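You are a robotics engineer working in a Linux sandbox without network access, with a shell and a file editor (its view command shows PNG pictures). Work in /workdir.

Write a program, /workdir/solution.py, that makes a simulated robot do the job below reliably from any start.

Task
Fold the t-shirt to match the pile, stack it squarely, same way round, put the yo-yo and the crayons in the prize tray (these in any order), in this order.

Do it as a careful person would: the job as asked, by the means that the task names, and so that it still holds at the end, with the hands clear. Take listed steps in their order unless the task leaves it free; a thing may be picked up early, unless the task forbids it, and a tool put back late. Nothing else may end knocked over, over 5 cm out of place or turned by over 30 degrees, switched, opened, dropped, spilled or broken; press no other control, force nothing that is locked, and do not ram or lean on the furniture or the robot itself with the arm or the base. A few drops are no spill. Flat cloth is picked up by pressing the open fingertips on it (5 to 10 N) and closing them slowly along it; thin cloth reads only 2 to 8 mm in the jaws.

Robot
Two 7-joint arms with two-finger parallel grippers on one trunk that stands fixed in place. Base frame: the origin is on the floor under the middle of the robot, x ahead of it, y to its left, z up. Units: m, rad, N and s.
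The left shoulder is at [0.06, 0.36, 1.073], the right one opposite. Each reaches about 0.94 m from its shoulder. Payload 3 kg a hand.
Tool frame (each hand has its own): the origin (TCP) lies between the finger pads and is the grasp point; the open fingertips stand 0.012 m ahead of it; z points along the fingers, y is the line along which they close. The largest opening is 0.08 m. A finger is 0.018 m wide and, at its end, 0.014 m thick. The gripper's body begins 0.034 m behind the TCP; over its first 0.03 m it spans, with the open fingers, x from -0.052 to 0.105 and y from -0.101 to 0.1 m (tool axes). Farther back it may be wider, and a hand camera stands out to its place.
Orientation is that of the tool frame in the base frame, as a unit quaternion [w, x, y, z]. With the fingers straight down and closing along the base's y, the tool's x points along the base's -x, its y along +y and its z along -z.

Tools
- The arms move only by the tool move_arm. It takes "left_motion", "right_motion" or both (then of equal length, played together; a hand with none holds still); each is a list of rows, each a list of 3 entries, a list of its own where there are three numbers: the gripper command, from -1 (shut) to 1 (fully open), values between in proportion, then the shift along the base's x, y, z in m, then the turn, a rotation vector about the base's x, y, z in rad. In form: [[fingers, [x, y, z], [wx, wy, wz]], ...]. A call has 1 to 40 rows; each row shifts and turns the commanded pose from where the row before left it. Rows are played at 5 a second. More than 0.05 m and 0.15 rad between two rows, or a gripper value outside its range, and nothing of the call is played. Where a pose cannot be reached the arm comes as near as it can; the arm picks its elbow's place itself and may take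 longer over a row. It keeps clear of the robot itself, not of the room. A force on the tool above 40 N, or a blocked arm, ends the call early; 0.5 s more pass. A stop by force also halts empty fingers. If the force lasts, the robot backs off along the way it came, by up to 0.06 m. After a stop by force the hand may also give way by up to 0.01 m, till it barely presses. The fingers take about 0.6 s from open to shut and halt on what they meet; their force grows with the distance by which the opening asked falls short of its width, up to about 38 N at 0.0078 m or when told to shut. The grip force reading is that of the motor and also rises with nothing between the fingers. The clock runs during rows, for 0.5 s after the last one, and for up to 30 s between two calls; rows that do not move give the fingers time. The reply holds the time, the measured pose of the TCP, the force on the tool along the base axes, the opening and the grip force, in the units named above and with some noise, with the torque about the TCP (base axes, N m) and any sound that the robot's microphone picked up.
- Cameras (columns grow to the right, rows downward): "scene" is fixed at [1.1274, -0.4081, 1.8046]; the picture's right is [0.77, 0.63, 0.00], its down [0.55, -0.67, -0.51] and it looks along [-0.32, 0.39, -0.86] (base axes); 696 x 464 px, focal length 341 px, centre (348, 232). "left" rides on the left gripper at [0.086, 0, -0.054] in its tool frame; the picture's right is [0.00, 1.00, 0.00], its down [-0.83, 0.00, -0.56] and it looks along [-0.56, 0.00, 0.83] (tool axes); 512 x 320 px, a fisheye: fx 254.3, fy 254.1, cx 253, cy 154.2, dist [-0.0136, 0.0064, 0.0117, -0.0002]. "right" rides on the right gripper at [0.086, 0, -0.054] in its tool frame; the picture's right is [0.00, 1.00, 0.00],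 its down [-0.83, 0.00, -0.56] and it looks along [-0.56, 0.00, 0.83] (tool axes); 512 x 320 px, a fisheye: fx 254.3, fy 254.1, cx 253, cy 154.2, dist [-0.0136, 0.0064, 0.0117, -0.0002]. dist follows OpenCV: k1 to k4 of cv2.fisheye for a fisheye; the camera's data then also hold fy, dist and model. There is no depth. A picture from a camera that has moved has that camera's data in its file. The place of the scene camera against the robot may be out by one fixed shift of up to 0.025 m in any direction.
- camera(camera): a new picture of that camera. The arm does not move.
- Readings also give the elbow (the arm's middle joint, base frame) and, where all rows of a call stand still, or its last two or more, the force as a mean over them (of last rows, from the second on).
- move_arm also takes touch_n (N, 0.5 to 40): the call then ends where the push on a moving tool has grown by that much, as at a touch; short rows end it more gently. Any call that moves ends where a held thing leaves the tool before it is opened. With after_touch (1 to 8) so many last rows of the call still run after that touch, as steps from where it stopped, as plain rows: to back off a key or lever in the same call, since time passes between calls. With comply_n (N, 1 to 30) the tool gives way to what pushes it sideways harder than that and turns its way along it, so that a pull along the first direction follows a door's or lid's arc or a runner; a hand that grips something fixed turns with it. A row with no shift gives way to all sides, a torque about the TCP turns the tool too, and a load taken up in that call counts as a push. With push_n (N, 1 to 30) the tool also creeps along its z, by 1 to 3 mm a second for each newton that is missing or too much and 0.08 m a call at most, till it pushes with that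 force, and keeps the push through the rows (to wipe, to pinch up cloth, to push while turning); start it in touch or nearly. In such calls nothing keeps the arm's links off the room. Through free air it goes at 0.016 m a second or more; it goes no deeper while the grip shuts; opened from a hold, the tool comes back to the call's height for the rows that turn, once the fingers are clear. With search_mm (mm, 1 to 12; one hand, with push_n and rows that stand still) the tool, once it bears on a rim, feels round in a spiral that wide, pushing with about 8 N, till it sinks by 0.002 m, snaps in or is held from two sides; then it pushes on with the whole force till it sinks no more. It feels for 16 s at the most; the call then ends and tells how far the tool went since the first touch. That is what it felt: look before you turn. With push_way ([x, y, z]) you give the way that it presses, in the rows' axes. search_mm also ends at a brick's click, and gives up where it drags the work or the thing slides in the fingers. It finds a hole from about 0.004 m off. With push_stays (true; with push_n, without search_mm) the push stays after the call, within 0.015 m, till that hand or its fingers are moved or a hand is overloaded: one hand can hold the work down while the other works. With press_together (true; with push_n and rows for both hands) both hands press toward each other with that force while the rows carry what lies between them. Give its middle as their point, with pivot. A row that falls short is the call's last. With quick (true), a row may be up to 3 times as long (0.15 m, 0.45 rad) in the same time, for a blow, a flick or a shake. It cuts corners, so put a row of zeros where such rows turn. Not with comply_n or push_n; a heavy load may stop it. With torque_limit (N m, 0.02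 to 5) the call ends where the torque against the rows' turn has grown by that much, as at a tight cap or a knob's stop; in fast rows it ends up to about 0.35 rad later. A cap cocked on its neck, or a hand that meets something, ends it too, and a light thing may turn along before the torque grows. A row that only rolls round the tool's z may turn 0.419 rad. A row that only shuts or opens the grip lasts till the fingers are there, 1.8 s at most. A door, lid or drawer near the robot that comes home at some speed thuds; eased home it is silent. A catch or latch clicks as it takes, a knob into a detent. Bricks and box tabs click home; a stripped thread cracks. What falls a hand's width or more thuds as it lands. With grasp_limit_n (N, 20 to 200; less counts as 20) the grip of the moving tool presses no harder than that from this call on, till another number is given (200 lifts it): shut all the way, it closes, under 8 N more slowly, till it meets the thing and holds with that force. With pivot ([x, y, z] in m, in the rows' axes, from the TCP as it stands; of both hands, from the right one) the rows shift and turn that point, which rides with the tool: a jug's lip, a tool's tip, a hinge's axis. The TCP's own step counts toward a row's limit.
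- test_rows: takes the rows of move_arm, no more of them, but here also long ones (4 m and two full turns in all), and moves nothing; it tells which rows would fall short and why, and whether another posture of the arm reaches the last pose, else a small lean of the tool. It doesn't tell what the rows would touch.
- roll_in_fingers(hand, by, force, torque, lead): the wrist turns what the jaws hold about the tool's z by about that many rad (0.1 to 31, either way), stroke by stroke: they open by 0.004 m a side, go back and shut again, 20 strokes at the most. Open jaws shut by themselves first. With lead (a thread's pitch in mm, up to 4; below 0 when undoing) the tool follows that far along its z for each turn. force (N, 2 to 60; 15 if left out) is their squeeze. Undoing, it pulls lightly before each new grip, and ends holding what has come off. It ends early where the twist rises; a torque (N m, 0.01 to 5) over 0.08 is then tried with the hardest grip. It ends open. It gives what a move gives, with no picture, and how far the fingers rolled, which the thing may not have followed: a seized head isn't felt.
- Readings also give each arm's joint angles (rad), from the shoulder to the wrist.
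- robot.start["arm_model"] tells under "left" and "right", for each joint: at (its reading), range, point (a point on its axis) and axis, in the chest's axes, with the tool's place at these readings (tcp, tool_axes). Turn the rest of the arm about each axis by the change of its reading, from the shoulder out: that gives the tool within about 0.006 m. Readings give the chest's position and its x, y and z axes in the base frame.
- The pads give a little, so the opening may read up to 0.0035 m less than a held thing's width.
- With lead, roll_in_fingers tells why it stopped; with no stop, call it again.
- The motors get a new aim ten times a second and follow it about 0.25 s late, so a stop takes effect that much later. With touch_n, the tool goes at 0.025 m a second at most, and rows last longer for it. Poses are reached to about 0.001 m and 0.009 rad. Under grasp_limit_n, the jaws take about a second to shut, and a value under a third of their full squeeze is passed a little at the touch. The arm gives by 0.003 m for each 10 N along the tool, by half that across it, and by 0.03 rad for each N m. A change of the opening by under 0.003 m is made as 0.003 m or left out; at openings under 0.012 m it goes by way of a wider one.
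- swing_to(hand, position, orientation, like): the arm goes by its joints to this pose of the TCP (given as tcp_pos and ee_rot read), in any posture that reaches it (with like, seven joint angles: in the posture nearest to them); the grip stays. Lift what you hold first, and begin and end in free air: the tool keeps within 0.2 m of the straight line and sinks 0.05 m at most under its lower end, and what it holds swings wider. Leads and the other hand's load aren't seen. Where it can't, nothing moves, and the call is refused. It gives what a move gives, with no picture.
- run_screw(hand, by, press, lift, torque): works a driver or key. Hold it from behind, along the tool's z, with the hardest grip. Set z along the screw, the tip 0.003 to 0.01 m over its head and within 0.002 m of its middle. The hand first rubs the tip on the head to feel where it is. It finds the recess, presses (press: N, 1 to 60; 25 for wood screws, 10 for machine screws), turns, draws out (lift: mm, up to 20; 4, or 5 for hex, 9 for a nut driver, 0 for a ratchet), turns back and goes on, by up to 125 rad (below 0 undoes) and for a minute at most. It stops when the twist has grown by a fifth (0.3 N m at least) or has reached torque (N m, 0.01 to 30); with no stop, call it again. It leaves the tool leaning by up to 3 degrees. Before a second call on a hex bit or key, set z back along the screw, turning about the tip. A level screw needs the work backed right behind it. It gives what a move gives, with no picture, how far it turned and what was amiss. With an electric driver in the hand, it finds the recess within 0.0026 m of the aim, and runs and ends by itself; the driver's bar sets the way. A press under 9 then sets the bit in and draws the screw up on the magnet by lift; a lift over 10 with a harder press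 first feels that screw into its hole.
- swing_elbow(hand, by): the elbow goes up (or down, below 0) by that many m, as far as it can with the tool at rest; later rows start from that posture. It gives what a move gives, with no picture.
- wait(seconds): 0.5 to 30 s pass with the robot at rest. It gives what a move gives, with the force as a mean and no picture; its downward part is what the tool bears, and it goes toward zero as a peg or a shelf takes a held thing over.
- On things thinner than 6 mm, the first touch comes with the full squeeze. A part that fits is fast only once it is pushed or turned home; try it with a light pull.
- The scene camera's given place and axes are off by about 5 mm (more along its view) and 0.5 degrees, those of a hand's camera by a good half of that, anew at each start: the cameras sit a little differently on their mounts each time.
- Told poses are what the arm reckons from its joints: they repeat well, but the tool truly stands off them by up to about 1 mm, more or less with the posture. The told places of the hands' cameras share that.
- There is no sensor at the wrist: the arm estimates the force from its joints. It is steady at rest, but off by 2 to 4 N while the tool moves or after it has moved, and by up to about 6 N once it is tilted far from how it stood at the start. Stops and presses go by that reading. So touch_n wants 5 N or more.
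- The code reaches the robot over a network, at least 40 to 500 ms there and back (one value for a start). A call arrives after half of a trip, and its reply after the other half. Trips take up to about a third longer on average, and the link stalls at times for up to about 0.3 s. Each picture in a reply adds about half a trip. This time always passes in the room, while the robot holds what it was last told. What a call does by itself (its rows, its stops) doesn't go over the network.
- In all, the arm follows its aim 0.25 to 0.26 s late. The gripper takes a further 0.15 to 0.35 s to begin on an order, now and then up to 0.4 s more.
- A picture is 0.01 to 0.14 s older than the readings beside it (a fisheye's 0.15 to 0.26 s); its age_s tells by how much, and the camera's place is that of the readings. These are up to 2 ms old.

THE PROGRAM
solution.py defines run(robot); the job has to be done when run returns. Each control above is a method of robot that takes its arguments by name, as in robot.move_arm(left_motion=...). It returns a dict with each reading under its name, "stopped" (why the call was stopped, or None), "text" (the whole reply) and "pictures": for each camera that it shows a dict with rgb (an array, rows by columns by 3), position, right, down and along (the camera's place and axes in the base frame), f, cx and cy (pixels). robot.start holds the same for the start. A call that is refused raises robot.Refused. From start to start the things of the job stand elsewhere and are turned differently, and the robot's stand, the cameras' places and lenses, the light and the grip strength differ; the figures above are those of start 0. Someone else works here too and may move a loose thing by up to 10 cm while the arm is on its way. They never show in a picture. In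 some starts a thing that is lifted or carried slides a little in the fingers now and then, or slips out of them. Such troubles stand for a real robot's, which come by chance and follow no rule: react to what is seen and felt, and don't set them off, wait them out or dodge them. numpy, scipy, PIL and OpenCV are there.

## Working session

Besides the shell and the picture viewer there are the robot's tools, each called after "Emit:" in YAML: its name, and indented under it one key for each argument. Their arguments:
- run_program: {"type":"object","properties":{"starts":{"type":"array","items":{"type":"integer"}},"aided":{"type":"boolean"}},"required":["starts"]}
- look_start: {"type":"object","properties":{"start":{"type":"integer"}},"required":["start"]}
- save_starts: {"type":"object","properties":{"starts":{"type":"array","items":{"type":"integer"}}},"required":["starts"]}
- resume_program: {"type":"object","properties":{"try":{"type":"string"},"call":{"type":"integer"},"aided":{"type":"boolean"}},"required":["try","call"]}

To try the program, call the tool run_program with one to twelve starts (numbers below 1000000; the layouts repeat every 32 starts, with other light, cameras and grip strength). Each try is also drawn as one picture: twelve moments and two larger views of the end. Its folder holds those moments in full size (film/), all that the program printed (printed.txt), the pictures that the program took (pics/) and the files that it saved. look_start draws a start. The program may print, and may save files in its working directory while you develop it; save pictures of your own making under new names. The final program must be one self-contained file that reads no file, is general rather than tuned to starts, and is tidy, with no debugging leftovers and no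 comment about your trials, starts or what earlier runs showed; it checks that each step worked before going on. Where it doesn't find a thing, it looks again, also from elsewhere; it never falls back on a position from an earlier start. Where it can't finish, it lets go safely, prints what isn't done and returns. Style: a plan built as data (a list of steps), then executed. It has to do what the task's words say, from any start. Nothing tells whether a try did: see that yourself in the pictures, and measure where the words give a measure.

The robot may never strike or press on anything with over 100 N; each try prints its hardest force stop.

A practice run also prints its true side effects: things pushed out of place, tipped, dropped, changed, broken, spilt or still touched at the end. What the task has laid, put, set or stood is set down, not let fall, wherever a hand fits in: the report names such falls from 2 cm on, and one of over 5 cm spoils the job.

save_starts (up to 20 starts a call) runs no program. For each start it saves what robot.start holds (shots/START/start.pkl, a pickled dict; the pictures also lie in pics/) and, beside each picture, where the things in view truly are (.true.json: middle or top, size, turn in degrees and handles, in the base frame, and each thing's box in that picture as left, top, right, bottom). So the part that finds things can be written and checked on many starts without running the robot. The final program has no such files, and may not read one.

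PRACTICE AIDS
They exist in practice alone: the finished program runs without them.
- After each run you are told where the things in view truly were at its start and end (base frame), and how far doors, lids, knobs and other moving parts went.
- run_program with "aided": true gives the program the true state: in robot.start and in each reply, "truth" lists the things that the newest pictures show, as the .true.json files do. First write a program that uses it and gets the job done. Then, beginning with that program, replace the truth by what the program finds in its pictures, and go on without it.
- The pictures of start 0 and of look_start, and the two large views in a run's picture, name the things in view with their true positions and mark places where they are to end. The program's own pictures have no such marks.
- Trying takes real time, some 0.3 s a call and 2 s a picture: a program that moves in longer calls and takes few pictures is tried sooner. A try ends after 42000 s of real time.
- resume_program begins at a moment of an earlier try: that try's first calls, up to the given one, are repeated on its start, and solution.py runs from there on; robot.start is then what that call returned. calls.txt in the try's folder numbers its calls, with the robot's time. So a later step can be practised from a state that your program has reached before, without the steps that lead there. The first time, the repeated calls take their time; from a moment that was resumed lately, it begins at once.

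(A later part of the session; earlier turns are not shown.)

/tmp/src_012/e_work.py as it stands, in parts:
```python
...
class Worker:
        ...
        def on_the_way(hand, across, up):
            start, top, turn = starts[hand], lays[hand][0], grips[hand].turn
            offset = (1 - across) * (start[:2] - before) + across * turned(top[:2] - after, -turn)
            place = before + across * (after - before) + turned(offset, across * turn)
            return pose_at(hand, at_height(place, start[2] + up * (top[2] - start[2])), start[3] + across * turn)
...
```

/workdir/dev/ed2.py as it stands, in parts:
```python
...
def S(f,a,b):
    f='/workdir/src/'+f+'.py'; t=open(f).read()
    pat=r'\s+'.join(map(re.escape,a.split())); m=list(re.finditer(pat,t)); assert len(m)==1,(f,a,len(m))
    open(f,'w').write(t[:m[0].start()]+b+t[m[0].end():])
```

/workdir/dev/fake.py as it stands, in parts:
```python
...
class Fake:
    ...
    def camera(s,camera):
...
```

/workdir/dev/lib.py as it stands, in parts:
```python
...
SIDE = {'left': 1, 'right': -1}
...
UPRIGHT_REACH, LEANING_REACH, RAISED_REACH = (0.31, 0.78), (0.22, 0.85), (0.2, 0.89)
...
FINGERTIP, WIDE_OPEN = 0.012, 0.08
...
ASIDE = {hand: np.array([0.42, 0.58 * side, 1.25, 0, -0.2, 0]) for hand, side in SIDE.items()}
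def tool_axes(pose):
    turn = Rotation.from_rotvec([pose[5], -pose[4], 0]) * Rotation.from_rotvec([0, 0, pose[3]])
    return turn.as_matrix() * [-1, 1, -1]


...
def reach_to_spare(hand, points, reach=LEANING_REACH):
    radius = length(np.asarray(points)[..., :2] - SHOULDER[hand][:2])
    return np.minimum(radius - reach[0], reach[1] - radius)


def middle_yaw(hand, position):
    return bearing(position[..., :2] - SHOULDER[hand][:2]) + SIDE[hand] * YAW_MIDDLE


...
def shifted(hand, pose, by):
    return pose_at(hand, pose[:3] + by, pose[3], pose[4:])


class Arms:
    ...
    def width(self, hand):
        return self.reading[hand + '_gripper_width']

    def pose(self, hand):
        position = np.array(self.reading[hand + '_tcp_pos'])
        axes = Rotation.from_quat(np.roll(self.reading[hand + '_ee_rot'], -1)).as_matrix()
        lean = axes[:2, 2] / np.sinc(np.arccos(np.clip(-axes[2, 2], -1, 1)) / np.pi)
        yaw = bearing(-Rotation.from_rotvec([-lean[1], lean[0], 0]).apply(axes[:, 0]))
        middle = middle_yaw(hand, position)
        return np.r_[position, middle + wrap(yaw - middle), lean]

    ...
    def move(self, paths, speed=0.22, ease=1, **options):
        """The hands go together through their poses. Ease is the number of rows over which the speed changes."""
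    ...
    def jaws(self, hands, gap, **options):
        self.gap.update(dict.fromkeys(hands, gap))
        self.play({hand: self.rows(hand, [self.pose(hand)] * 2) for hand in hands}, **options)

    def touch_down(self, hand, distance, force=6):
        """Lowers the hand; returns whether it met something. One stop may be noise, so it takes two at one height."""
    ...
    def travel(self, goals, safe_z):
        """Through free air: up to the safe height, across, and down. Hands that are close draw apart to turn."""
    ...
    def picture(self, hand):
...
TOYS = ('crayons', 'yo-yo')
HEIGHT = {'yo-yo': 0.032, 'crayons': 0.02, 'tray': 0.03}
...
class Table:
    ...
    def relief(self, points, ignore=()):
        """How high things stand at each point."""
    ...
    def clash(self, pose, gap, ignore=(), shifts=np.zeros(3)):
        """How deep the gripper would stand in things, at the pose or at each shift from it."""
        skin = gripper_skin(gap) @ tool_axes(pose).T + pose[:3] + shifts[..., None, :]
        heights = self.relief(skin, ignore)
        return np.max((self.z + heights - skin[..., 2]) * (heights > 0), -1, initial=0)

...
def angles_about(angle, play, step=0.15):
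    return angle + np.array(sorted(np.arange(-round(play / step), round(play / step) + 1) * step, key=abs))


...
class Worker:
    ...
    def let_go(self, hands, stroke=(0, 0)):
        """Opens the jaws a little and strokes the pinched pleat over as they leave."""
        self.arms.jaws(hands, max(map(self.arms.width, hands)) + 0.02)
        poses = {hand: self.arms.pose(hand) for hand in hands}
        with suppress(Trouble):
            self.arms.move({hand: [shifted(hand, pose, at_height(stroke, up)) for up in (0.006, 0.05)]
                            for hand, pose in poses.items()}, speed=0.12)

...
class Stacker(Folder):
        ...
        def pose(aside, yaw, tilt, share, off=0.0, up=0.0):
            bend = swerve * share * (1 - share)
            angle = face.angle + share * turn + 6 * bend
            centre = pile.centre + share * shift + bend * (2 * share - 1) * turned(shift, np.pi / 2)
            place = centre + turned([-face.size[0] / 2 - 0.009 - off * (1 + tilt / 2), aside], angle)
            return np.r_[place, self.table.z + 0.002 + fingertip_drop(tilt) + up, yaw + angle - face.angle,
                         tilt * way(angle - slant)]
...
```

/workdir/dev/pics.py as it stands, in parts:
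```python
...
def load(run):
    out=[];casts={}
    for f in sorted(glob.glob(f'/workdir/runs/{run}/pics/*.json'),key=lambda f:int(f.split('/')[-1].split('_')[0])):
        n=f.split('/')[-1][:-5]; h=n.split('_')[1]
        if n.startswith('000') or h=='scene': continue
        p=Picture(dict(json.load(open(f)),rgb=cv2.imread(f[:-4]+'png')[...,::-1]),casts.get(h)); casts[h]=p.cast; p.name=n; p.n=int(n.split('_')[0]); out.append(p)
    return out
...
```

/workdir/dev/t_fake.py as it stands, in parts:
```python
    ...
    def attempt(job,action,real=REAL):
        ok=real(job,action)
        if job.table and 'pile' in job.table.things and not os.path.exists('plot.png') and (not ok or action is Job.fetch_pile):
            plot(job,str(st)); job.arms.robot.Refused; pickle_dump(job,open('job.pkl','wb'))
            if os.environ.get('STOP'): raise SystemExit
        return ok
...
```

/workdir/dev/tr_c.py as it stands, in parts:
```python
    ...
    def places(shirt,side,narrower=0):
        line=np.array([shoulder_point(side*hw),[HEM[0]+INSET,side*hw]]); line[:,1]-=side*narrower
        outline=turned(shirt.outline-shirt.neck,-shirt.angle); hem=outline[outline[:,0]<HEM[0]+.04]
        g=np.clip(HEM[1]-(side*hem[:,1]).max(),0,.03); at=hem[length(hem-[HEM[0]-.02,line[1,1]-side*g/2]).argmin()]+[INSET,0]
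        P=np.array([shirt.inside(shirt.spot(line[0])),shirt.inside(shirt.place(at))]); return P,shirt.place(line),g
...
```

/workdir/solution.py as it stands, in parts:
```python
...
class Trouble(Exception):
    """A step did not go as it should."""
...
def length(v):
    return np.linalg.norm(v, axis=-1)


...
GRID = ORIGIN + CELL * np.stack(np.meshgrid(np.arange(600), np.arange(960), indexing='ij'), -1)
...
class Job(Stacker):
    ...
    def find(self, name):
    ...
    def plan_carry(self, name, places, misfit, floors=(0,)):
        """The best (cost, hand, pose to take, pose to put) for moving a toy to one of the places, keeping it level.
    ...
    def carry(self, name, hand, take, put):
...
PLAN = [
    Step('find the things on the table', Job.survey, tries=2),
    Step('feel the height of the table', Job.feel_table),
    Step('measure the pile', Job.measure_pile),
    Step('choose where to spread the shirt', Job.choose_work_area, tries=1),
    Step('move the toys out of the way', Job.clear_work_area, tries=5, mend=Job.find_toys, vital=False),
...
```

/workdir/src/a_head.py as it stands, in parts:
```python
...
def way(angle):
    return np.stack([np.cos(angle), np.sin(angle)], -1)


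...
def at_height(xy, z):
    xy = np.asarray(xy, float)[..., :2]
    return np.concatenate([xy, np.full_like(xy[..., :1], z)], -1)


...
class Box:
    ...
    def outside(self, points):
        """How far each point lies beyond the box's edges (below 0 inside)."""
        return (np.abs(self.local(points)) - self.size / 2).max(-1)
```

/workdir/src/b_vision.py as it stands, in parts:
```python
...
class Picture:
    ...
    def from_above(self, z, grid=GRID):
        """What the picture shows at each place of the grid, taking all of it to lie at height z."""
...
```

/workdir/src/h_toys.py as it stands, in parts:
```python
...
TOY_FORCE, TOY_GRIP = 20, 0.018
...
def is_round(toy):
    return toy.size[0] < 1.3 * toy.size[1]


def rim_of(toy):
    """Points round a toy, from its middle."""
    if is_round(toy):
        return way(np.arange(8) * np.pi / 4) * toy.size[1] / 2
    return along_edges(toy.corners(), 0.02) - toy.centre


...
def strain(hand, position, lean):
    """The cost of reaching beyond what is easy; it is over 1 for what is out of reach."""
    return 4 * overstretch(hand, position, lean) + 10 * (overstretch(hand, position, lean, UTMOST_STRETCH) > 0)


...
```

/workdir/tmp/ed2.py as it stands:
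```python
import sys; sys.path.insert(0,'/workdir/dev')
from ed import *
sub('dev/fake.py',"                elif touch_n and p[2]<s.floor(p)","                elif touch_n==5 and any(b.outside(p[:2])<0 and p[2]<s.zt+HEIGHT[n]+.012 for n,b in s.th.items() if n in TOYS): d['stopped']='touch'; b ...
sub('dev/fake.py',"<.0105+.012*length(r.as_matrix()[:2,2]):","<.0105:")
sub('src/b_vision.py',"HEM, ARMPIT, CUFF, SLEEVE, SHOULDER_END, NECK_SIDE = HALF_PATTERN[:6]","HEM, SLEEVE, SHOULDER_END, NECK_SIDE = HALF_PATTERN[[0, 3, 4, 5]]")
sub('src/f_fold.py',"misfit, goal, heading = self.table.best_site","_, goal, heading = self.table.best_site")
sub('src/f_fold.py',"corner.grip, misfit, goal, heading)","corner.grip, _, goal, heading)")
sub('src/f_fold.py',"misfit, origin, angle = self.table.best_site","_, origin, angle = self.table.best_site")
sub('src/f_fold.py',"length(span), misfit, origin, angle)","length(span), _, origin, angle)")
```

```bash
cd /workdir; awk '/STEP bring the tray/{f=1} f' runs/048_start293/log.txt | grep -v "travel" | cut -c1-175 | sed -n 1,75p
```

```text
STEP bring the tray within reach
132 p027_right
   found tray Box(centre=array([ 0.874, -0.599]), size=array([0.174, 0.128]), angle=np.float64(1.3460851856006266))
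STEP slide the pile back
133 test [array([ 1.893,  0.158, -0.474])] every row is in reach
push right [ 0.431 -0.283  0.746  1.893  0.158 -0.474] [ 0.513 -0.602  0.746  1.86   0.142 -0.479]
135 push_pile  t=389.2 r=2575 r [ 0.456 -0.365  0.746  1.858  0.15  -0.478] F[0.5, 2.6, -0.6] w79.9 q[ 0.3  0.4 -0.2  2.5 -1.4  0.4 -0.4]  
136 push_pile  t=397.9 r=2685 r [ 0.503 -0.559  0.746  1.848  0.143 -0.478] F[0.0, 1.3, 0.2] w79.9 q[ 0.   0.6 -0.4  2.3 -1.6  0.2 -0.6]  
137 push_pile  t=400.4 r=2715 r [ 0.513 -0.604  0.746  1.858  0.147 -0.476] F[0.4, 2.3, -1.6] w79.9 q[-0.1  0.6 -0.5  2.2 -1.6  0.1 -0.7]  
138 push_pile  t=402.3 r=2726 r [ 0.505 -0.574  0.826  1.861  0.147 -0.475] F[1.5, 1.6, -1.7] w79.9 q[-0.   0.3 -0.4  2.4 -1.3  0.2 -1. ]  
140 p028_right
final [ 0.002 -0.002] 0.0014880112550036406 size [0.251 0.225]
STEP put the crayons in the tray
143 p030_right
   found tray Box(centre=array([ 0.874, -0.599]), size=array([0.174, 0.128]), angle=np.float64(1.3460851856006266))
145 p031_right
   found crayons Box(centre=array([ 0.741, -0.496]), size=array([0.093, 0.042]), angle=np.float64(1.5707963267948966))
plan (np.float64(0.06282784616127278), 'right', array([ 0.741, -0.496,  0.748,  1.571,  0.   , -0.7  ]), array([ 0.875, -0.635,  0.752,  2.9  ,  0.68 , -0.168]))
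carry crayons right [ 0.741 -0.496  0.748  1.571  0.    -0.7  ] [ 0.875 -0.635  0.752  2.9    0.68  -0.168]
147 carry      t=422.8 r=2746 r [ 0.741 -0.496  0.749  1.574 -0.003 -0.7  ] F[1.2, 2.4, -1.4] w79.9 q[ 0.2  1.  -0.3  1.5 -0.6  0.8 -1.1]  
148 p032_right
   between 152 6
149 carry      t=426.7 r=2750 r [ 0.741 -0.496  0.749  1.575 -0.001 -0.699] F[1.1, 2.6, -1.4] w40.0 q[ 0.2  1.  -0.3  1.5 -0.6  0.8 -1.1]  
150 carry      t=433.1 r=2759 r [ 0.875 -0.635  0.795  2.894  0.682 -0.173] F[1.6, 1.0, -1.6] w40.0 q[-0.6  1.3  0.4  1.  -0.8  0.2 -2.8]  
151 set_down   t=437.1 r=2765 r [ 0.876 -0.636  0.765  2.9    0.685 -0.165] F[1.6, 1.0, 0.3] w39.6 q[-0.6  1.4  0.4  0.9 -0.8  0.2 -2.8] stopped in row 17 (right hand): the fo
152 set_down   t=438.9 r=2768 r [ 0.869 -0.626  0.794  2.903  0.668 -0.169] F[2.1, 0.9, -1.7] w39.6 q[-0.6  1.3  0.4  1.1 -0.8  0.2 -2.7]  
153 set_down   t=442.6 r=2773 r [ 0.871 -0.626  0.765  2.901  0.679 -0.166] F[0.5, 3.2, -1.3] w39.6 q[-0.6  1.4  0.4  1.  -0.8  0.2 -2.8] stopped in row 15 (right hand): the f
154 set_down   t=444.3 r=2775 r [ 0.882 -0.629  0.794  2.901  0.679 -0.166] F[0.8, 0.7, -1.4] w39.6 q[-0.6  1.3  0.4  1.  -0.8  0.2 -2.8]  
155 set_down   t=448.0 r=2780 r [ 0.884 -0.63   0.766  2.898  0.683 -0.166] F[2.8, -0.1, -1.4] w39.6 q[-0.6  1.4  0.4  0.9 -0.8  0.2 -2.8] stopped in row 15 (right hand): the 
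156 carry      t=454.4 r=2789 r [ 0.741 -0.496  0.811  1.571  0.    -0.702] F[-0.3, 0.9, -1.0] w39.6 q[ 0.2  0.8 -0.3  1.6 -0.7  0.8 -1.1]  
trouble something is in the way of the crayons
157 touch_down t=461.4 r=2798 r [ 0.74  -0.496  0.764  1.572 -0.001 -0.7  ] F[0.2, 2.5, 0.3] w39.6 q[ 0.2  0.9 -0.3  1.6 -0.7  0.8 -1.1] stopped in row 31 (right hand): the fo
158 touch_down t=462.9 r=2800 r [ 0.74  -0.496  0.763  1.574  0.001 -0.695] F[0.2, 2.6, 0.4] w39.6 q[ 0.2  0.9 -0.3  1.6 -0.7  0.8 -1.1] stopped in row 4 (right hand): the for
159 let_go     t=464.2 r=2801 r [ 0.74  -0.496  0.763  1.574  0.001 -0.695] F[0.1, 2.3, 0.5] w59.4 q[ 0.2  0.9 -0.3  1.6 -0.7  0.8 -1.1]  
160 let_go     t=465.5 r=2802 r [ 0.74  -0.496  0.813  1.575  0.    -0.697] F[2.0, 1.0, -1.6] w59.4 q[ 0.2  0.8 -0.3  1.6 -0.7  0.8 -1.1]  
STEP put the crayons in the tray
162 p033_right
   found tray Box(centre=array([ 0.878, -0.6  ]), size=array([0.174, 0.128]), angle=np.float64(1.3494819144129682))
164 p034_right
   found crayons Box(centre=array([ 0.741, -0.499]), size=array([0.093, 0.042]), angle=np.float64(1.5707963267948966))
plan (np.float64(0.08472264598202066), 'right', array([ 0.741, -0.499,  0.748,  1.571,  0.   , -0.7  ]), array([ 0.88 , -0.635,  0.752,  2.9  ,  0.68 , -0.168]))
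carry crayons right [ 0.741 -0.499  0.748  1.571  0.    -0.7  ] [ 0.88  -0.635  0.752  2.9    0.68  -0.168]
166 carry      t=482.1 r=2817 r [ 0.741 -0.498  0.748  1.569 -0.002 -0.7  ] F[1.5, 1.6, 0.0] w79.6 q[ 0.1  1.  -0.3  1.5 -0.7  0.8 -1. ]  
167 p035_right
   between 152 10
168 carry      t=485.6 r=2821 r [ 0.741 -0.498  0.748  1.571 -0.001 -0.7  ] F[1.5, 1.4, -0.1] w40.0 q[ 0.1  1.  -0.3  1.5 -0.7  0.8 -1. ]  
169 carry      t=492.0 r=2831 r [ 0.879 -0.636  0.795  2.901  0.676 -0.17 ] F[1.1, 2.1, -0.7] w40.0 q[-0.6  1.3  0.5  1.  -0.8  0.2 -2.8]  
170 set_down   t=496.3 r=2838 r [ 0.88  -0.636  0.763  2.898  0.687 -0.169] F[-0.1, 2.0, -0.6] w40.0 q[-0.6  1.4  0.5  0.9 -0.8  0.2 -2.8] stopped in row 18 (right hand): the 
171 set_down   t=498.0 r=2840 r [ 0.874 -0.627  0.793  2.897  0.67  -0.165] F[0.5, 1.1, -2.1] w40.0 q[-0.6  1.3  0.4  1.1 -0.8  0.2 -2.8]  
172 set_down   t=502.1 r=2847 r [ 0.875 -0.626  0.762  2.9    0.681 -0.169] F[1.6, 0.3, -2.0] w40.0 q[-0.6  1.4  0.4  1.  -0.9  0.2 -2.8] stopped in row 17 (right hand): the f
173 set_down   t=503.8 r=2849 r [ 0.889 -0.63   0.794  2.901  0.678 -0.169] F[1.3, 1.1, -1.2] w40.0 q[-0.6  1.4  0.5  0.9 -0.8  0.3 -2.8]  
174 set_down   t=507.9 r=2856 r [ 0.889 -0.631  0.764  2.9    0.694 -0.171] F[1.8, 1.0, -0.4] w40.0 q[-0.6  1.5  0.5  0.8 -0.8  0.2 -2.9] stopped in row 17 (right hand): the f
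175 carry      t=514.5 r=2867 r [ 0.74  -0.497  0.81   1.575  0.002 -0.69 ] F[1.9, 2.4, -2.5] w40.0 q[ 0.1  0.8 -0.2  1.6 -0.7  0.8 -1.1]  
trouble something is in the way of the crayons
176 touch_down t=522.0 r=2877 r [ 0.74  -0.498  0.759  1.575  0.004 -0.69 ] F[0.8, 1.2, 0.7] w40.0 q[ 0.1  0.9 -0.2  1.5 -0.7  0.8 -1. ] stopped in row 34 (right hand): the fo
177 touch_down t=523.5 r=2880 r [ 0.741 -0.498  0.758  1.578  0.007 -0.685] F[1.1, 1.9, 0.5] w40.0 q[ 0.1  0.9 -0.2  1.5 -0.7  0.8 -1. ] stopped in row 4 (right hand): the for
178 let_go     t=524.8 r=2882 r [ 0.74  -0.497  0.758  1.578  0.004 -0.691] F[1.6, 1.6, -0.2] w60.1 q[ 0.1  0.9 -0.2  1.5 -0.8  0.8 -1. ]  
179 let_go     t=526.3 r=2883 r [ 0.74  -0.497  0.809  1.572  0.001 -0.69 ] F[1.9, 0.6, -0.5] w60.1 q[ 0.1  0.8 -0.2  1.6 -0.7  0.8 -1.1]  
STEP put the crayons in the tray
181 p036_right
   found tray Box(centre=array([ 0.882, -0.602]), size=array([0.173, 0.13 ]), angle=np.float64(1.3597029935186378))
183 p037_right
   found crayons Box(centre=array([ 0.741, -0.501]), size=array([0.093, 0.042]), angle=np.float64(1.5707963267948966))
plan (np.float64(0.09188426325070383), 'right', array([ 0.741, -0.481,  0.748,  1.571, -0.   , -0.45 ]), array([ 0.855, -0.633,  0.752,  3.049,  0.448, -0.042]))
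carry crayons right [ 0.741 -0.481  0.748  1.571 -0.    -0.45 ] [ 0.855 -0.633  0.752  3.049  0.448 -0.042]
185 carry      t=542.8 r=2900 r [ 0.742 -0.481  0.749  1.571  0.    -0.447] F[0.0, 2.2, -1.2] w79.9 q[-0.   0.9 -0.1  1.6 -0.6  0.7 -1.2]  
186 p038_right
   between 208 7
187 carry      t=546.3 r=2904 r [ 0.742 -0.481  0.749  1.571  0.    -0.447] F[0.0, 2.6, -1.0] w39.6 q[-0.   0.9 -0.1  1.6 -0.6  0.7 -1.2]  
188 carry      t=552.7 r=2915 r [ 0.854 -0.632  0.795  3.047  0.45  -0.046] F[1.7, 2.6, -1.1] w39.6 q[-0.7  1.3  0.5  1.1 -0.6  0.5 -3.1]  
189 set_down   t=557.5 r=2922 r [ 0.856 -0.634  0.753  3.055  0.443 -0.039] F[1.0, 1.0, -1.2] w39.6 q[-0.7  1.4  0.5  0.9 -0.6  0.5 -3.2] stopped in row 19 (right hand): the f
190 carry      t=558.6 r=2923 r [ 0.856 -0.634  0.753  3.055  0.443 -0.039] F[0.5, 1.3, -1.5] w49.7 q[-0.7  1.4  0.5  0.9 -0.6  0.5 -3.2]  
191 carry      t=560.1 r=2925 r [ 0.856 -0.634  0.815  3.055  0.443 -0.039] F[1.2, 1.0, -2.8] w49.7 q[-0.7  1.2  0.6  1.1 -0.6  0.6 -3.2]  
193 p039_right
   found tray Box(centre=array([ 0.883, -0.602]), size=array([0.174, 0.129]), angle=np.float64(1.3578579555154309))
```

```bash
cd /workdir; cat dev/ed2.py; grep -n "cast" src/b_vision.py; grep -n "def fingertip_drop" -A4 src/*.py; grep -n "def let_go" -A10 src/*.py; grep -n "def look" -A16 src/*.py | cut -c1-170; cat dev/force.py; cat dev/build.py; nproc
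```

```text
import sys,re; sys.path.insert(0,'/workdir/dev')
def S(f,a,b):
    f='/workdir/src/'+f+'.py'; t=open(f).read()
    pat=r'\s+'.join(map(re.escape,a.split())); m=list(re.finditer(pat,t)); assert len(m)==1,(f,a,len(m))
    open(f,'w').write(t[:m[0].start()]+b+t[m[0].end():])
47:    The camera's colour cast is read off the white fingers, unless it is known already. Glare washes tints out."""
49:    def __init__(self, shot, cast=None):
61:        self.cast = np.median(tints[fingers], 0) if cast is None else cast
62:        self.tints = np.float32(np.dstack([tints - self.cast, ~gripper & ~vignette, green > np.log(GLARE)]))
src/e_work.py:23:def fingertip_drop(tilt):
src/e_work.py-24-    """How far the lowest edge of the fingertips is below the tool's centre."""
src/e_work.py-25-    return FINGERTIP * np.cos(tilt) + 0.007 * abs(np.sin(tilt))
src/e_work.py-26-
src/e_work.py-27-
src/e_work.py:211:    def let_go(self, hands, stroke=(0, 0)):
src/e_work.py-212-        """Opens the jaws a little and strokes the pinched pleat over as they leave."""
src/e_work.py-213-        self.arms.jaws(hands, max(map(self.arms.width, hands)) + 0.02)
src/e_work.py-214-        poses = {hand: self.arms.pose(hand) for hand in hands}
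src/e_work.py-215-        with suppress(Trouble):
src/e_work.py-216-            self.arms.move({hand: [shifted(hand, pose, at_height(stroke, up)) for up in (0.006, 0.05)]
src/e_work.py-217-                            for hand, pose in poses.items()}, speed=0.12)
src/e_work.py-218-
src/e_work.py-219-    def lift_and_lay(self, paths, taut=False, speed=0.22):
src/e_work.py-220-        arms, top = self.arms, len(LIFT)
src/e_work.py-221-        arms.move({hand: path[1:top + 1] for hand, path in paths.items()}, speed, SWING_ROWS)
src/e_work.py:59:    def look(self, target, distance, hand=None):
src/e_work.py-60-        """A picture from above the target. Unless a hand is named, the nearer one looks and the other makes room."""
src/e_work.py-61-        target = at_height(target, self.table.z)
src/e_work.py-62-        goals = {}
src/e_work.py-63-        if hand is None:
src/e_work.py-64-            hand = 'left' if target[1] > 0 else 'right'
src/e_work.py-65-            goals[OTHER[hand]] = ASIDE[OTHER[hand]]
src/e_work.py-66-        goals[hand] = viewing_pose(hand, target, distance)
src/e_work.py-67-        self.arms.gap[hand] = WIDE_OPEN
src/e_work.py-68-        self.arms.travel(goals, self.table.z + 0.14)
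src/e_work.py-69-        for raised in goals:
src/e_work.py-70-            self.arms.untwist(raised)
src/e_work.py-71-        return self.arms.picture(hand)
src/e_work.py-72-
src/e_work.py-73-    def survey(self):
src/e_work.py-74-        self.arms.travel(LOOKOUT, 1.15)
src/e_work.py-75-        pictures = [self.arms.picture(hand) for hand in SIDE]


def fail_once(step):
    action, left = step.action, [1]

    def wrapped(job):
        first = left and left.pop()
        action(job)
        if first:
            raise Trouble('forced')
    step.action = wrapped


fail_once(next(step for step in PLAN if step.action is Job.check_stack))
import glob,sys,re
# build.py [final] [extra files...]
args=sys.argv[1:]; final='final' in args; extra=[a for a in args if a.endswith('.py')]
src=''.join(open(f).read() for f in sorted(glob.glob('src/*.py'))+extra)
if final:
    src=''.join(l for l in src.splitlines(True) if not l.rstrip().endswith('#dbg'))
open('dev/lib.py' if 'lib' in args else 'solution.py','w').write(src.rstrip()+'\n')
2
```

```bash
cd /workdir; sed -n '/^class Picture/,/^def /p' src/b_vision.py | cut -c1-160; cat dev/t_fake.py | cut -c1-200 | tail -40
```

```text
class Picture:
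    """A hand camera's picture, taken with open jaws, as two tints: how green and how warm each pixel is.

    The camera's colour cast is read off the white fingers, unless it is known already. Glare washes tints out."""

    def __init__(self, shot, cast=None):
        self.rgb = shot['rgb']  #dbg
        self.camera = {key: np.asarray(value, float) for key, value in shot.items()
                       if key in ('position', 'right', 'down', 'along', 'f', 'fy', 'cx', 'cy', 'dist')}
        self.position = self.camera['position']
        red, green, blue = cv2.split(np.log(cv2.GaussianBlur(np.float32(shot['rgb']), (0, 0), 0.8) + 4))
        tints = np.dstack([green - (red + blue) / 2, red - blue])
        rows, columns = np.indices(red.shape)
        across, down = np.abs(columns - shot['cx']) / shot['f'], (rows - shot['cy']) / shot['f']
        fingers = (np.abs(across - 0.49) < 0.04) & (np.abs(down - 0.45) < 0.03)
        gripper = (down > 0.48) | ((down > 0.15) & (across > 0.28) & (across < 0.45 + down))
        vignette = np.hypot(across, down) > 1.0
        self.cast = np.median(tints[fingers], 0) if cast is None else cast
        self.tints = np.float32(np.dstack([tints - self.cast, ~gripper & ~vignette, green > np.log(GLARE)]))
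        self.tints[red > np.log(GLARE), 1] *= 1.5

    def pixels(self, points):
        c = self.camera
        x, y, z = ((points - self.position) @ c[axis] for axis in ('right', 'down', 'along'))
        off_axis = np.hypot(x, y) + 1e-9
        angle = np.minimum(np.arctan2(off_axis, z), 1.5)
        scale = angle * np.polyval(np.r_[c['dist'][::-1], 1], angle ** 2) / off_axis
        return np.float32(c['cx'] + c['f'] * scale * x), np.float32(c['cy'] + c['fy'] * scale * y)

    def from_above(self, z, grid=GRID):
        """What the picture shows at each place of the grid, taking all of it to lie at height z."""
        pixels = self.pixels(at_height(grid, z))
        green, warm, clear, glare = cv2.split(cv2.remap(self.tints, *pixels, cv2.INTER_LINEAR))
        kinds = {'table': (green > 0.06) & (np.abs(warm) < 0.35),
                 'cloth': (warm > 0.65) & (green > -0.17),
                 'yo-yo': (warm > 0.6) & (green < -0.28),
                 'crayons': (warm < -0.4) & (green > -0.17),
                 'tray': (warm < 0.1) & (green < -0.17)}
        kinds.update(seen=True, legible=(glare == 0) | kinds['table'])
        return {kind: mask & (clear > 0.99) for kind, mask in kinds.items()}


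def height_where_views_agree(pictures, kind, heights, grid):
import sys,os,time,io,contextlib,traceback
sys.path.insert(0,'/workdir/dev')
import lib
from lib import *
from fake import Fake
from multiprocessing import Pool
lib.ROUNDING=np.zeros(2); REAL=lib.attempt; from pickle import dump as pickle_dump
def one(st):
    os.chdir('/workdir'); r=Fake(st); d='tmp/f_start%d'%st; os.makedirs(d,exist_ok=True); os.chdir(d); t=time.time(); lib.LOG=open('log.txt','w'); out=io.StringIO()
    for f in os.listdir('.'):
        if f!='log.txt': os.remove(f)
    if len(sys.argv)>4: lib.pickle=type('P',(),{'dump':staticmethod(lambda *a:0)})
    from plot import plot
    def attempt(job,action,real=REAL):
        ok=real(job,action)
        if job.table and 'pile' in job.table.things and not os.path.exists('plot.png') and (not ok or action is Job.fetch_pile):
            plot(job,str(st)); job.arms.robot.Refused; pickle_dump(job,open('job.pkl','wb'))
            if os.environ.get('STOP'): raise SystemExit
        return ok
    lib.attempt=attempt
    try:
        with contextlib.redirect_stdout(out): run(r)
    except SystemExit: pass
    except Exception: out.write(traceback.format_exc()[-700:])
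    ok=[r.th['tray'].outside(r.th[n].centre)<-.02 for n in TOYS]; e=r.th['pile'].local(r.xy)
    return '%d %.0fs sim%.0f %s toys%s off%s %s'%(st,time.time()-t,r.d['clock'],' '.join(r.events),sum(ok),np.round((e.max(0)+e.min(0))/2,3),out.getvalue().strip().replace('\n','|'))
if __name__=='__main__':
    from variants import variants
    S=sorted(v[0] for v in variants().values()) if sys.argv[1]=='all' else list(map(int,sys.argv[1:]))
    if sys.argv[1]=='all': sys.argv+=[0]*4
    cv2.setNumThreads(1)
    with Pool(2) as p:
        for l in p.imap(one,S): print(l,flush=True)
```

```bash
cd /workdir; cat > tmp/e1.py <<'EOF'
import sys; sys.path.insert(0,'/workdir/dev')
from ed2 import S
S('c_arms','''def picture(self, hand):
        if self.width(hand) < WIDE_OPEN - 0.003:
            self.jaws([hand], WIDE_OPEN)''','''def picture(self, hand, gap=WIDE_OPEN):
        if self.width(hand) < gap - 0.003:
            self.jaws([hand], gap)''')
S('d_table','''def best_site(self,''','''def straddles(self, pose, gap, ignore=()):
        """Whether anything would stand under the fingertips or between them."""
        tips = np.array([*product((-0.011, 0.011), np.linspace(-1, 1, 13) * (gap / 2 + 0.016), (FINGERTIP,))])
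        return self.relief(tips @ tool_axes(pose).T + pose[:3], ignore).any()

    def best_site(self,''')
S('h_toys','''def lies_within(tray, toy):''','''def snug_gap(toy):
    return min(WIDE_OPEN, toy.size[1] + (0.016 if is_round(toy) else 0.01))


def lies_within(tray, toy):''')
S('h_toys','''"""The best ways to take the toy across its width, one for each tilt of the hand: (cost, tilt, pose).''',
 '''"""The best ways to take the toy, and nothing else, across its width: (cost, tilt, pose) for each tilt.''')
S('h_toys','''for tilt, short in [*product(np.arange(-0.7, 0.45, 0.1), [0]), *product((-0.7, -0.6, -0.45), [off_middle])]:''',
'''
        def cost(pose):
            wide, snug = (self.table.straddles(pose, gap, [name]) for gap in (WIDE_OPEN, snug_gap(toy)))
            return (strain(hand, pose[:3], pose[4:]) + 10 * self.table.clash(pose, 0, [name]) + 0.02 * wide + snug
                    + 0.004 * abs(pose[3] - middle_yaw(hand, pose)))
        for tilt, short in [*product(np.arange(-0.7, 0.45, 0.1), [0]), *product((-0.7, -0.6, -0.45, 0), [off_middle])]:''')
S('h_toys','''costs = [strain(hand, pose[:3], pose[4:]) + 10 * self.table.clash(pose, WIDE_OPEN, [name])
                     + 0.004 * abs(pose[3] - middle_yaw(hand, pose)) for pose in poses]''','''costs = [cost(pose) for pose in poses]''')
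S('h_toys','''A hand that leans far out may also take it short of its middle."""''','''It may also be taken short of its middle."""''')
S('h_toys','''arms.gap[hand] = WIDE_OPEN
        arms.travel({**ASIDE, hand: shifted(hand, take,''','''arms.gap[hand] = snug_gap(toy) if self.table.straddles(take, WIDE_OPEN, [name]) else WIDE_OPEN
        arms.travel({**ASIDE, hand: shifted(hand, take,''')
S('h_toys','arms.picture(hand).from_above(take[2])','arms.picture(hand, arms.gap[hand]).from_above(take[2])')
S('h_toys','''"""Presses lightly on a toy that cannot be taken where it lies, and slides it toward the robot."""''',
 '''"""Presses lightly on a toy that cannot be taken where it lies, and slides it to free table within reach."""''')
S('h_toys','product(spots, (0.55, 0.7, 0.82), angles_about(outward, 0.6))), key=cost)','product(spots, tilts, angles_about(outward, 0.6))), key=cost)')
S('h_toys','top = table.z + HEIGHT[name]','top, tilts = table.z + HEIGHT[name], (0, 0.55, 0.7, 0.82)')
S('h_toys','''on_the_way = np.outer((0.5, 1), shift)
            room = table.room(toy.centre + on_the_way[:, :2], [name]).min()
            return min(0.06, room) - 5 * table.clash(press, 0, [name], on_the_way).max()
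        pull = max(at_height(-0.11 * way(angles_about(outward, 0.6)), 0), key=freedom)''',
'''on_the_way = np.outer((0.2, 0.5, 1), shift)
            room = table.room(toy.centre + rim_of(toy) + on_the_way[:, None, :2], [name]).min(1)
            spare = reach_to_spare(hand, toy.centre + shift[:2], UPRIGHT_REACH)
            return (np.minimum(0.03, room).sum() + min(0.1, spare) / 2
                    - 5 * table.clash(press, 0, [name], on_the_way).max())
        pull = max(at_height(-0.11 * way(angles_about(outward, 2.4)), 0), key=freedom)''')
S('h_toys','''for cloth in ['pile'] if self.on_pile else ['pile', 'shirt']:
                costs += np.maximum(0.055 - self.table.things[cloth].outside(places[:, :2]), 0)''',
'''for other in {'pile', 'shirt', *TOYS} - {name, 'shirt' if self.on_pile else name}:
                costs += np.maximum(0.055 - self.table.things[other].outside(places[:, :2]), 0)''')
S('h_toys','''for other in {'pile', 'shirt', *TOYS} - {name, 'shirt' if self.on_pile else name}:''','''for other in shunned:''')
S('h_toys','''for share in np.linspace(0, 1, 13):''','''shunned = [toy for toy in TOYS if toy != name] + (['pile'] if self.on_pile else ['pile', 'shirt'])
        for share in np.linspace(0, 1, 13):''')
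S('h_toys','''"""Lowers the hand. Where it meets something, it tries again a little nearer to the tray's middle."""''',
'''"""Lowers the hand. Where it meets something, it tries again a little nearer to the tray's middle.

        A toy that has tilted in the jaws lands early, but still lower than it would on the rim."""''')
S('h_toys','''low_enough = max(put[2] + 0.0065, self.table.z + TOY_GRIP + 0.021 * is_round(self.table.things[name]))
        for nudge in np.array([[0, 0], [0.007, 0.007], [0.007, -0.007]]):''','''for nudge in np.array([[0, 0], [0.007, 0.007], [0.007, -0.007]]):
            early = 0.021 * (nudge.any() or is_round(self.table.things[name]))''')
S('h_toys','if arms.pose(hand)[2] < low_enough:','if arms.pose(hand)[2] < max(put[2] + 0.0065, self.table.z + TOY_GRIP + early):')
S('h_toys','''arms = self.arms
        for hand in SIDE:
            if not arms.gap[hand] and arms.width(hand) > 0.025:
                arms.touch_down(hand, arms.pose(hand)[2] - self.table.z - 0.015)
        holding = [hand for hand in SIDE if not arms.gap[hand] and arms.pose(hand)[2] > self.table.z + 0.1]
        if holding:
            arms.move({hand: shifted(hand, arms.pose(hand), [0, 0, self.table.z + 0.09 - arms.pose(hand)[2]])
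                       for hand in holding}, speed=0.12)
        if shut := [hand for hand in SIDE if not arms.gap[hand]]:
            self.let_go(shut)''','''arms = self.arms
        shut = [hand for hand in SIDE if not arms.gap[hand]]
        for hand in shut:
            arms.jaws([hand], 0)
            if arms.width(hand) > 0.025:
                arms.touch_down(hand, arms.pose(hand)[2] - self.table.z - 0.015)
        if high := [hand for hand in shut if arms.pose(hand)[2] > self.table.z + 0.1]:
            arms.move({hand: shifted(hand, arms.pose(hand), [0, 0, self.table.z + 0.09 - arms.pose(hand)[2]])
                       for hand in high}, speed=0.12)
        if shut:
            self.let_go(shut)''')
EOF
python3 tmp/e1.py; sed -i 's/[ \t]*$//' src/h_toys.py; sed -n '/def grasps/,/def plan_carry/p' src/h_toys.py; grep -n "truth" src/*.py | cut -c1-120; cat src/a_head.py | sed -n 1,40p | cut -c1-200
```

```text
    def grasps(self, name, hand):
        """The best ways to take the toy, and nothing else, across its width: (cost, tilt, pose) for each tilt.

        It may also be taken short of its middle."""
        toy, found = self.table.things[name], []
        closings = way(np.arange(0, np.pi, np.pi / 12) if is_round(toy) else np.array([toy.angle + np.pi / 2]))
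        yaws = np.concatenate([yaws_for(hand, toy.centre, closing) for closing in closings])
        off_middle = np.clip(0.011 - reach_to_spare(hand, toy.centre, RAISED_REACH), 0.25 * toy.size[0] - 0.003, 0.022)

        def cost(pose):
            wide, snug = (self.table.straddles(pose, gap, [name]) for gap in (WIDE_OPEN, snug_gap(toy)))
            return (strain(hand, pose[:3], pose[4:]) + 10 * self.table.clash(pose, 0, [name]) + 0.02 * wide + snug
                    + 0.004 * abs(pose[3] - middle_yaw(hand, pose)))
        for tilt, short in [*product(np.arange(-0.7, 0.45, 0.1), [0]), *product((-0.7, -0.6, -0.45, 0), [off_middle])]:
            poses = [np.r_[toy.centre + short * way(yaw), self.table.z + TOY_GRIP, yaw, tilt * way(yaw)]
                     for yaw in yaws]
            costs = [cost(pose) for pose in poses]
            if min(costs) < 1:
                found.append((min(costs) + 0.03 * abs(tilt) + short, tilt, poses[np.argmin(costs)]))
        return found

    def plan_carry(self, name, places, misfit, floors=(0,)):
src/c_arms.py:91:        self.gap = {h: 0. if robot.start[h + '_grasp_force'] > 3 else self.gap[h] for h in SIDE}; self.
src/c_arms.py:207:        self.calls += 1; self.shots += 1; p = reply['pictures'][hand]; name = 'p%03d_%s' % (self.shots
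"""Fold a t-shirt like those on its pile, stack it there, then put the two toys in the prize tray."""
from collections import Counter
from contextlib import suppress
from dataclasses import dataclass
from functools import partial
from itertools import islice, product
import re
from typing import Callable
import os, pickle, sys, time  #dbg

import cv2
import numpy as np
from scipy import ndimage
from scipy.spatial import cKDTree
from scipy.spatial.transform import Rotation
LOG = open('log.txt', 'w') if os.path.basename(os.path.dirname(os.getcwd())) == 'runs' else None  #dbg
DBG = os.environ.get('DBG')  #dbg
def log(*a): print(*a, file=LOG or sys.stdout, flush=True)  #dbg
np.set_printoptions(precision=3, suppress=True, linewidth=200)  #dbg


class Trouble(Exception):
    """A step did not go as it should."""


class OutOfReach(Trouble):
    """The arms cannot carry out a plan. Nothing has moved."""


# ---------------------------------------------------------------- plane geometry

def unit(v):
    return np.asarray(v, float) / (np.linalg.norm(v, axis=-1, keepdims=True) + 1e-12)


def length(v):
    return np.linalg.norm(v, axis=-1)


def bearing(v):
```

```bash
cd /workdir; cat > dev/stage.py <<'EOF'


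def run(robot):
    """Practice only: stages toys beside the tray's rim or beside each other and recovers."""
    job = Job(robot)
    for step in PLAN[:2]:
        attempt(job, step.action)
    job.table.pile_topping = 0.02
    rng = np.random.default_rng(int(abs(job.table.z) * 1e7) + 1)
    def state(tag):
        tray = job.find('tray')
        truth = robot.camera(camera='right').get('truth') or []; job.arms.calls += 1
        print(tag, 'p%d' % job.arms.shots, 'tray', tray.centre, round(tray.angle, 2), *['%s %s' % (t['name'][0], np.round(t.get('middle', t.get('top')), 3)) for t in truth if t['name'] in TOYS])
        return tray
    def stage(job, name, how):
        tray = job.find('tray'); job.find(name)
        pts = GRID[::2, ::2][job.table.from_edge[::2, ::2] > 0.06]
        pts = pts[reach_to_spare('right', pts) > 0.02]
        if how == 'out':
            pts = pts[(job.table.room(pts, [name]) > 0.08) & (reach_to_spare('right', pts, UPRIGHT_REACH) > 0.05)]
            pts, floor = pts[np.argsort(length(pts - tray.centre))[:30]], 0
        elif how == 'toy':
            other = job.find('yo-yo')
            pts = pts[(abs(length(pts - other.centre) - 0.045) < 0.005) & (job.table.room(pts, TOYS) > 0.05)]
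            pts, floor = pts[[rng.integers(len(pts))]], 0.036
        else:
            pts = pts[(abs(tray.outside(pts) - how) < 0.003) & (pts[:, 1] > tray.centre[1]) & (job.table.room(pts, [name, 'tray']) > 0.04)]
            pts, floor = pts[[rng.integers(len(pts))]], 0.036
        plan = job.plan_carry(name, pts, lambda spots, rim: np.zeros(len(spots)) + 0.01 * rng.random(), (floor,))
        if not plan or plan[0] > 0.2:
            raise Trouble('cannot stage')
        job.carry(name, *plan[1:])
    def tries(action, n):
        return any(attempt(job, action) for _ in range(n))
    state('start')
    for name in TOYS[::-1]:
        tries(partial(stage, name=name, how='out'), 3)
    for name, hows in (('crayons', ['toy', rng.uniform(0.0, 0.025), rng.uniform(-0.03, 0.0)]), ('yo-yo', [rng.uniform(0.0, 0.025), rng.uniform(-0.02, 0.01)])):
        for how in hows:
            if not tries(partial(stage, name=name, how=how), 2):
                continue
            state('staged %s %s' % (name, str(how)[:6]))
            ok = tries(partial(Job.put_in_tray, name=name), 8)
            tray = state('  -> %s' % ok)
            print('     within', lies_within(tray, job.table.things[name]))
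    print('check', attempt(job, Job.check_tray))
    attempt(job, Job.withdraw)
EOF
python3 - <<'EOF'
import json,glob
print(json.load(open(glob.glob('/workdir/shots/0/pics/*scene*.true.json')[0])).__repr__()[:900])
EOF
python3 dev/build.py lib; OMP_NUM_THREADS=1 python3 dev/t_fake.py 0 22 37 9; python3 dev/build.py dev/stage.py; python3 -c "import ast;ast.parse(open('solution.py').read())"
```

```text
{'time_s': 0.0, 'things': [{'name': 'orange t-shirt', 'centre': [0.716, 0.252, 0.766], 'corners': [[0.85, 0.244, 0.769], [0.695, 0.371, 0.743], [0.567, 0.256, 0.748], [0.735, 0.125, 0.745]], 'top_z': 0.82, 'own_corners': [[0.733, 0.195, 0.745], [0.689, 0.227, 0.742], [0.75, 0.258, 0.741], [0.571, 0.268, 0.747]], 'lies_open': 0.21, 'neck': [0.683, 0.297, 0.742], 'box': [341, 179, 402, 227]}, {'name': 'yo-yo', 'centre': [0.946, 0.224, 0.756], 'size': [0.054, 0.054, 0.032], 'yaw': -23.0, 'tilt': 0, 'foot_top_z': [0.74, 0.772], 'box': [411, 232, 428, 248]}, {'name': 'tray', 'top': [0.964, -0.324, 0.744], 'size': [0.164, 0.114], 'yaw': -122.0}, {'name': 'crayons', 'centre': [0.945, 0.382, 0.75], 'size': [0.092, 0.04, 0.02], 'yaw': 99.0, 'tilt': 0, 'foot_top_z': [0.74, 0.76], 'box': [432, 200, 453, 225]}]}
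0 36s sim493 yl17 diag flat side strip one turned cl17 cr29 yl17 yr37 toys2 off[0.014 0.005] All done.
22 35s sim401 cl17 yl17 diag flat side strip turned cl17 cr21 yr21 toys2 off[0.014 0.005] All done.
37 35s sim419 cr17 yr17 diag flat side strip turned cr17 cr21 yr21 toys2 off[0.014 0.005] All done.
9 36s sim364 yl17 diag flat side strip turned cl17 cr21 yl17 yr21 toys2 off[0.013 0.005] All done.
```

```bash
cd /workdir; sed -i "s/np.round(t.get('middle', t.get('top')), 3))/(t['centre'], t['tilt']))/; s/pts\[np.argsort(length(pts - tray.centre))\[:30\]\], 0/pts[np.argsort(length(pts - [0.65, -0.12]))[:30]], 0/" dev/stage.py; python3 dev/build.py dev/stage.py; grep -c "t\['tilt'\]" solution.py
```

```text
1
```

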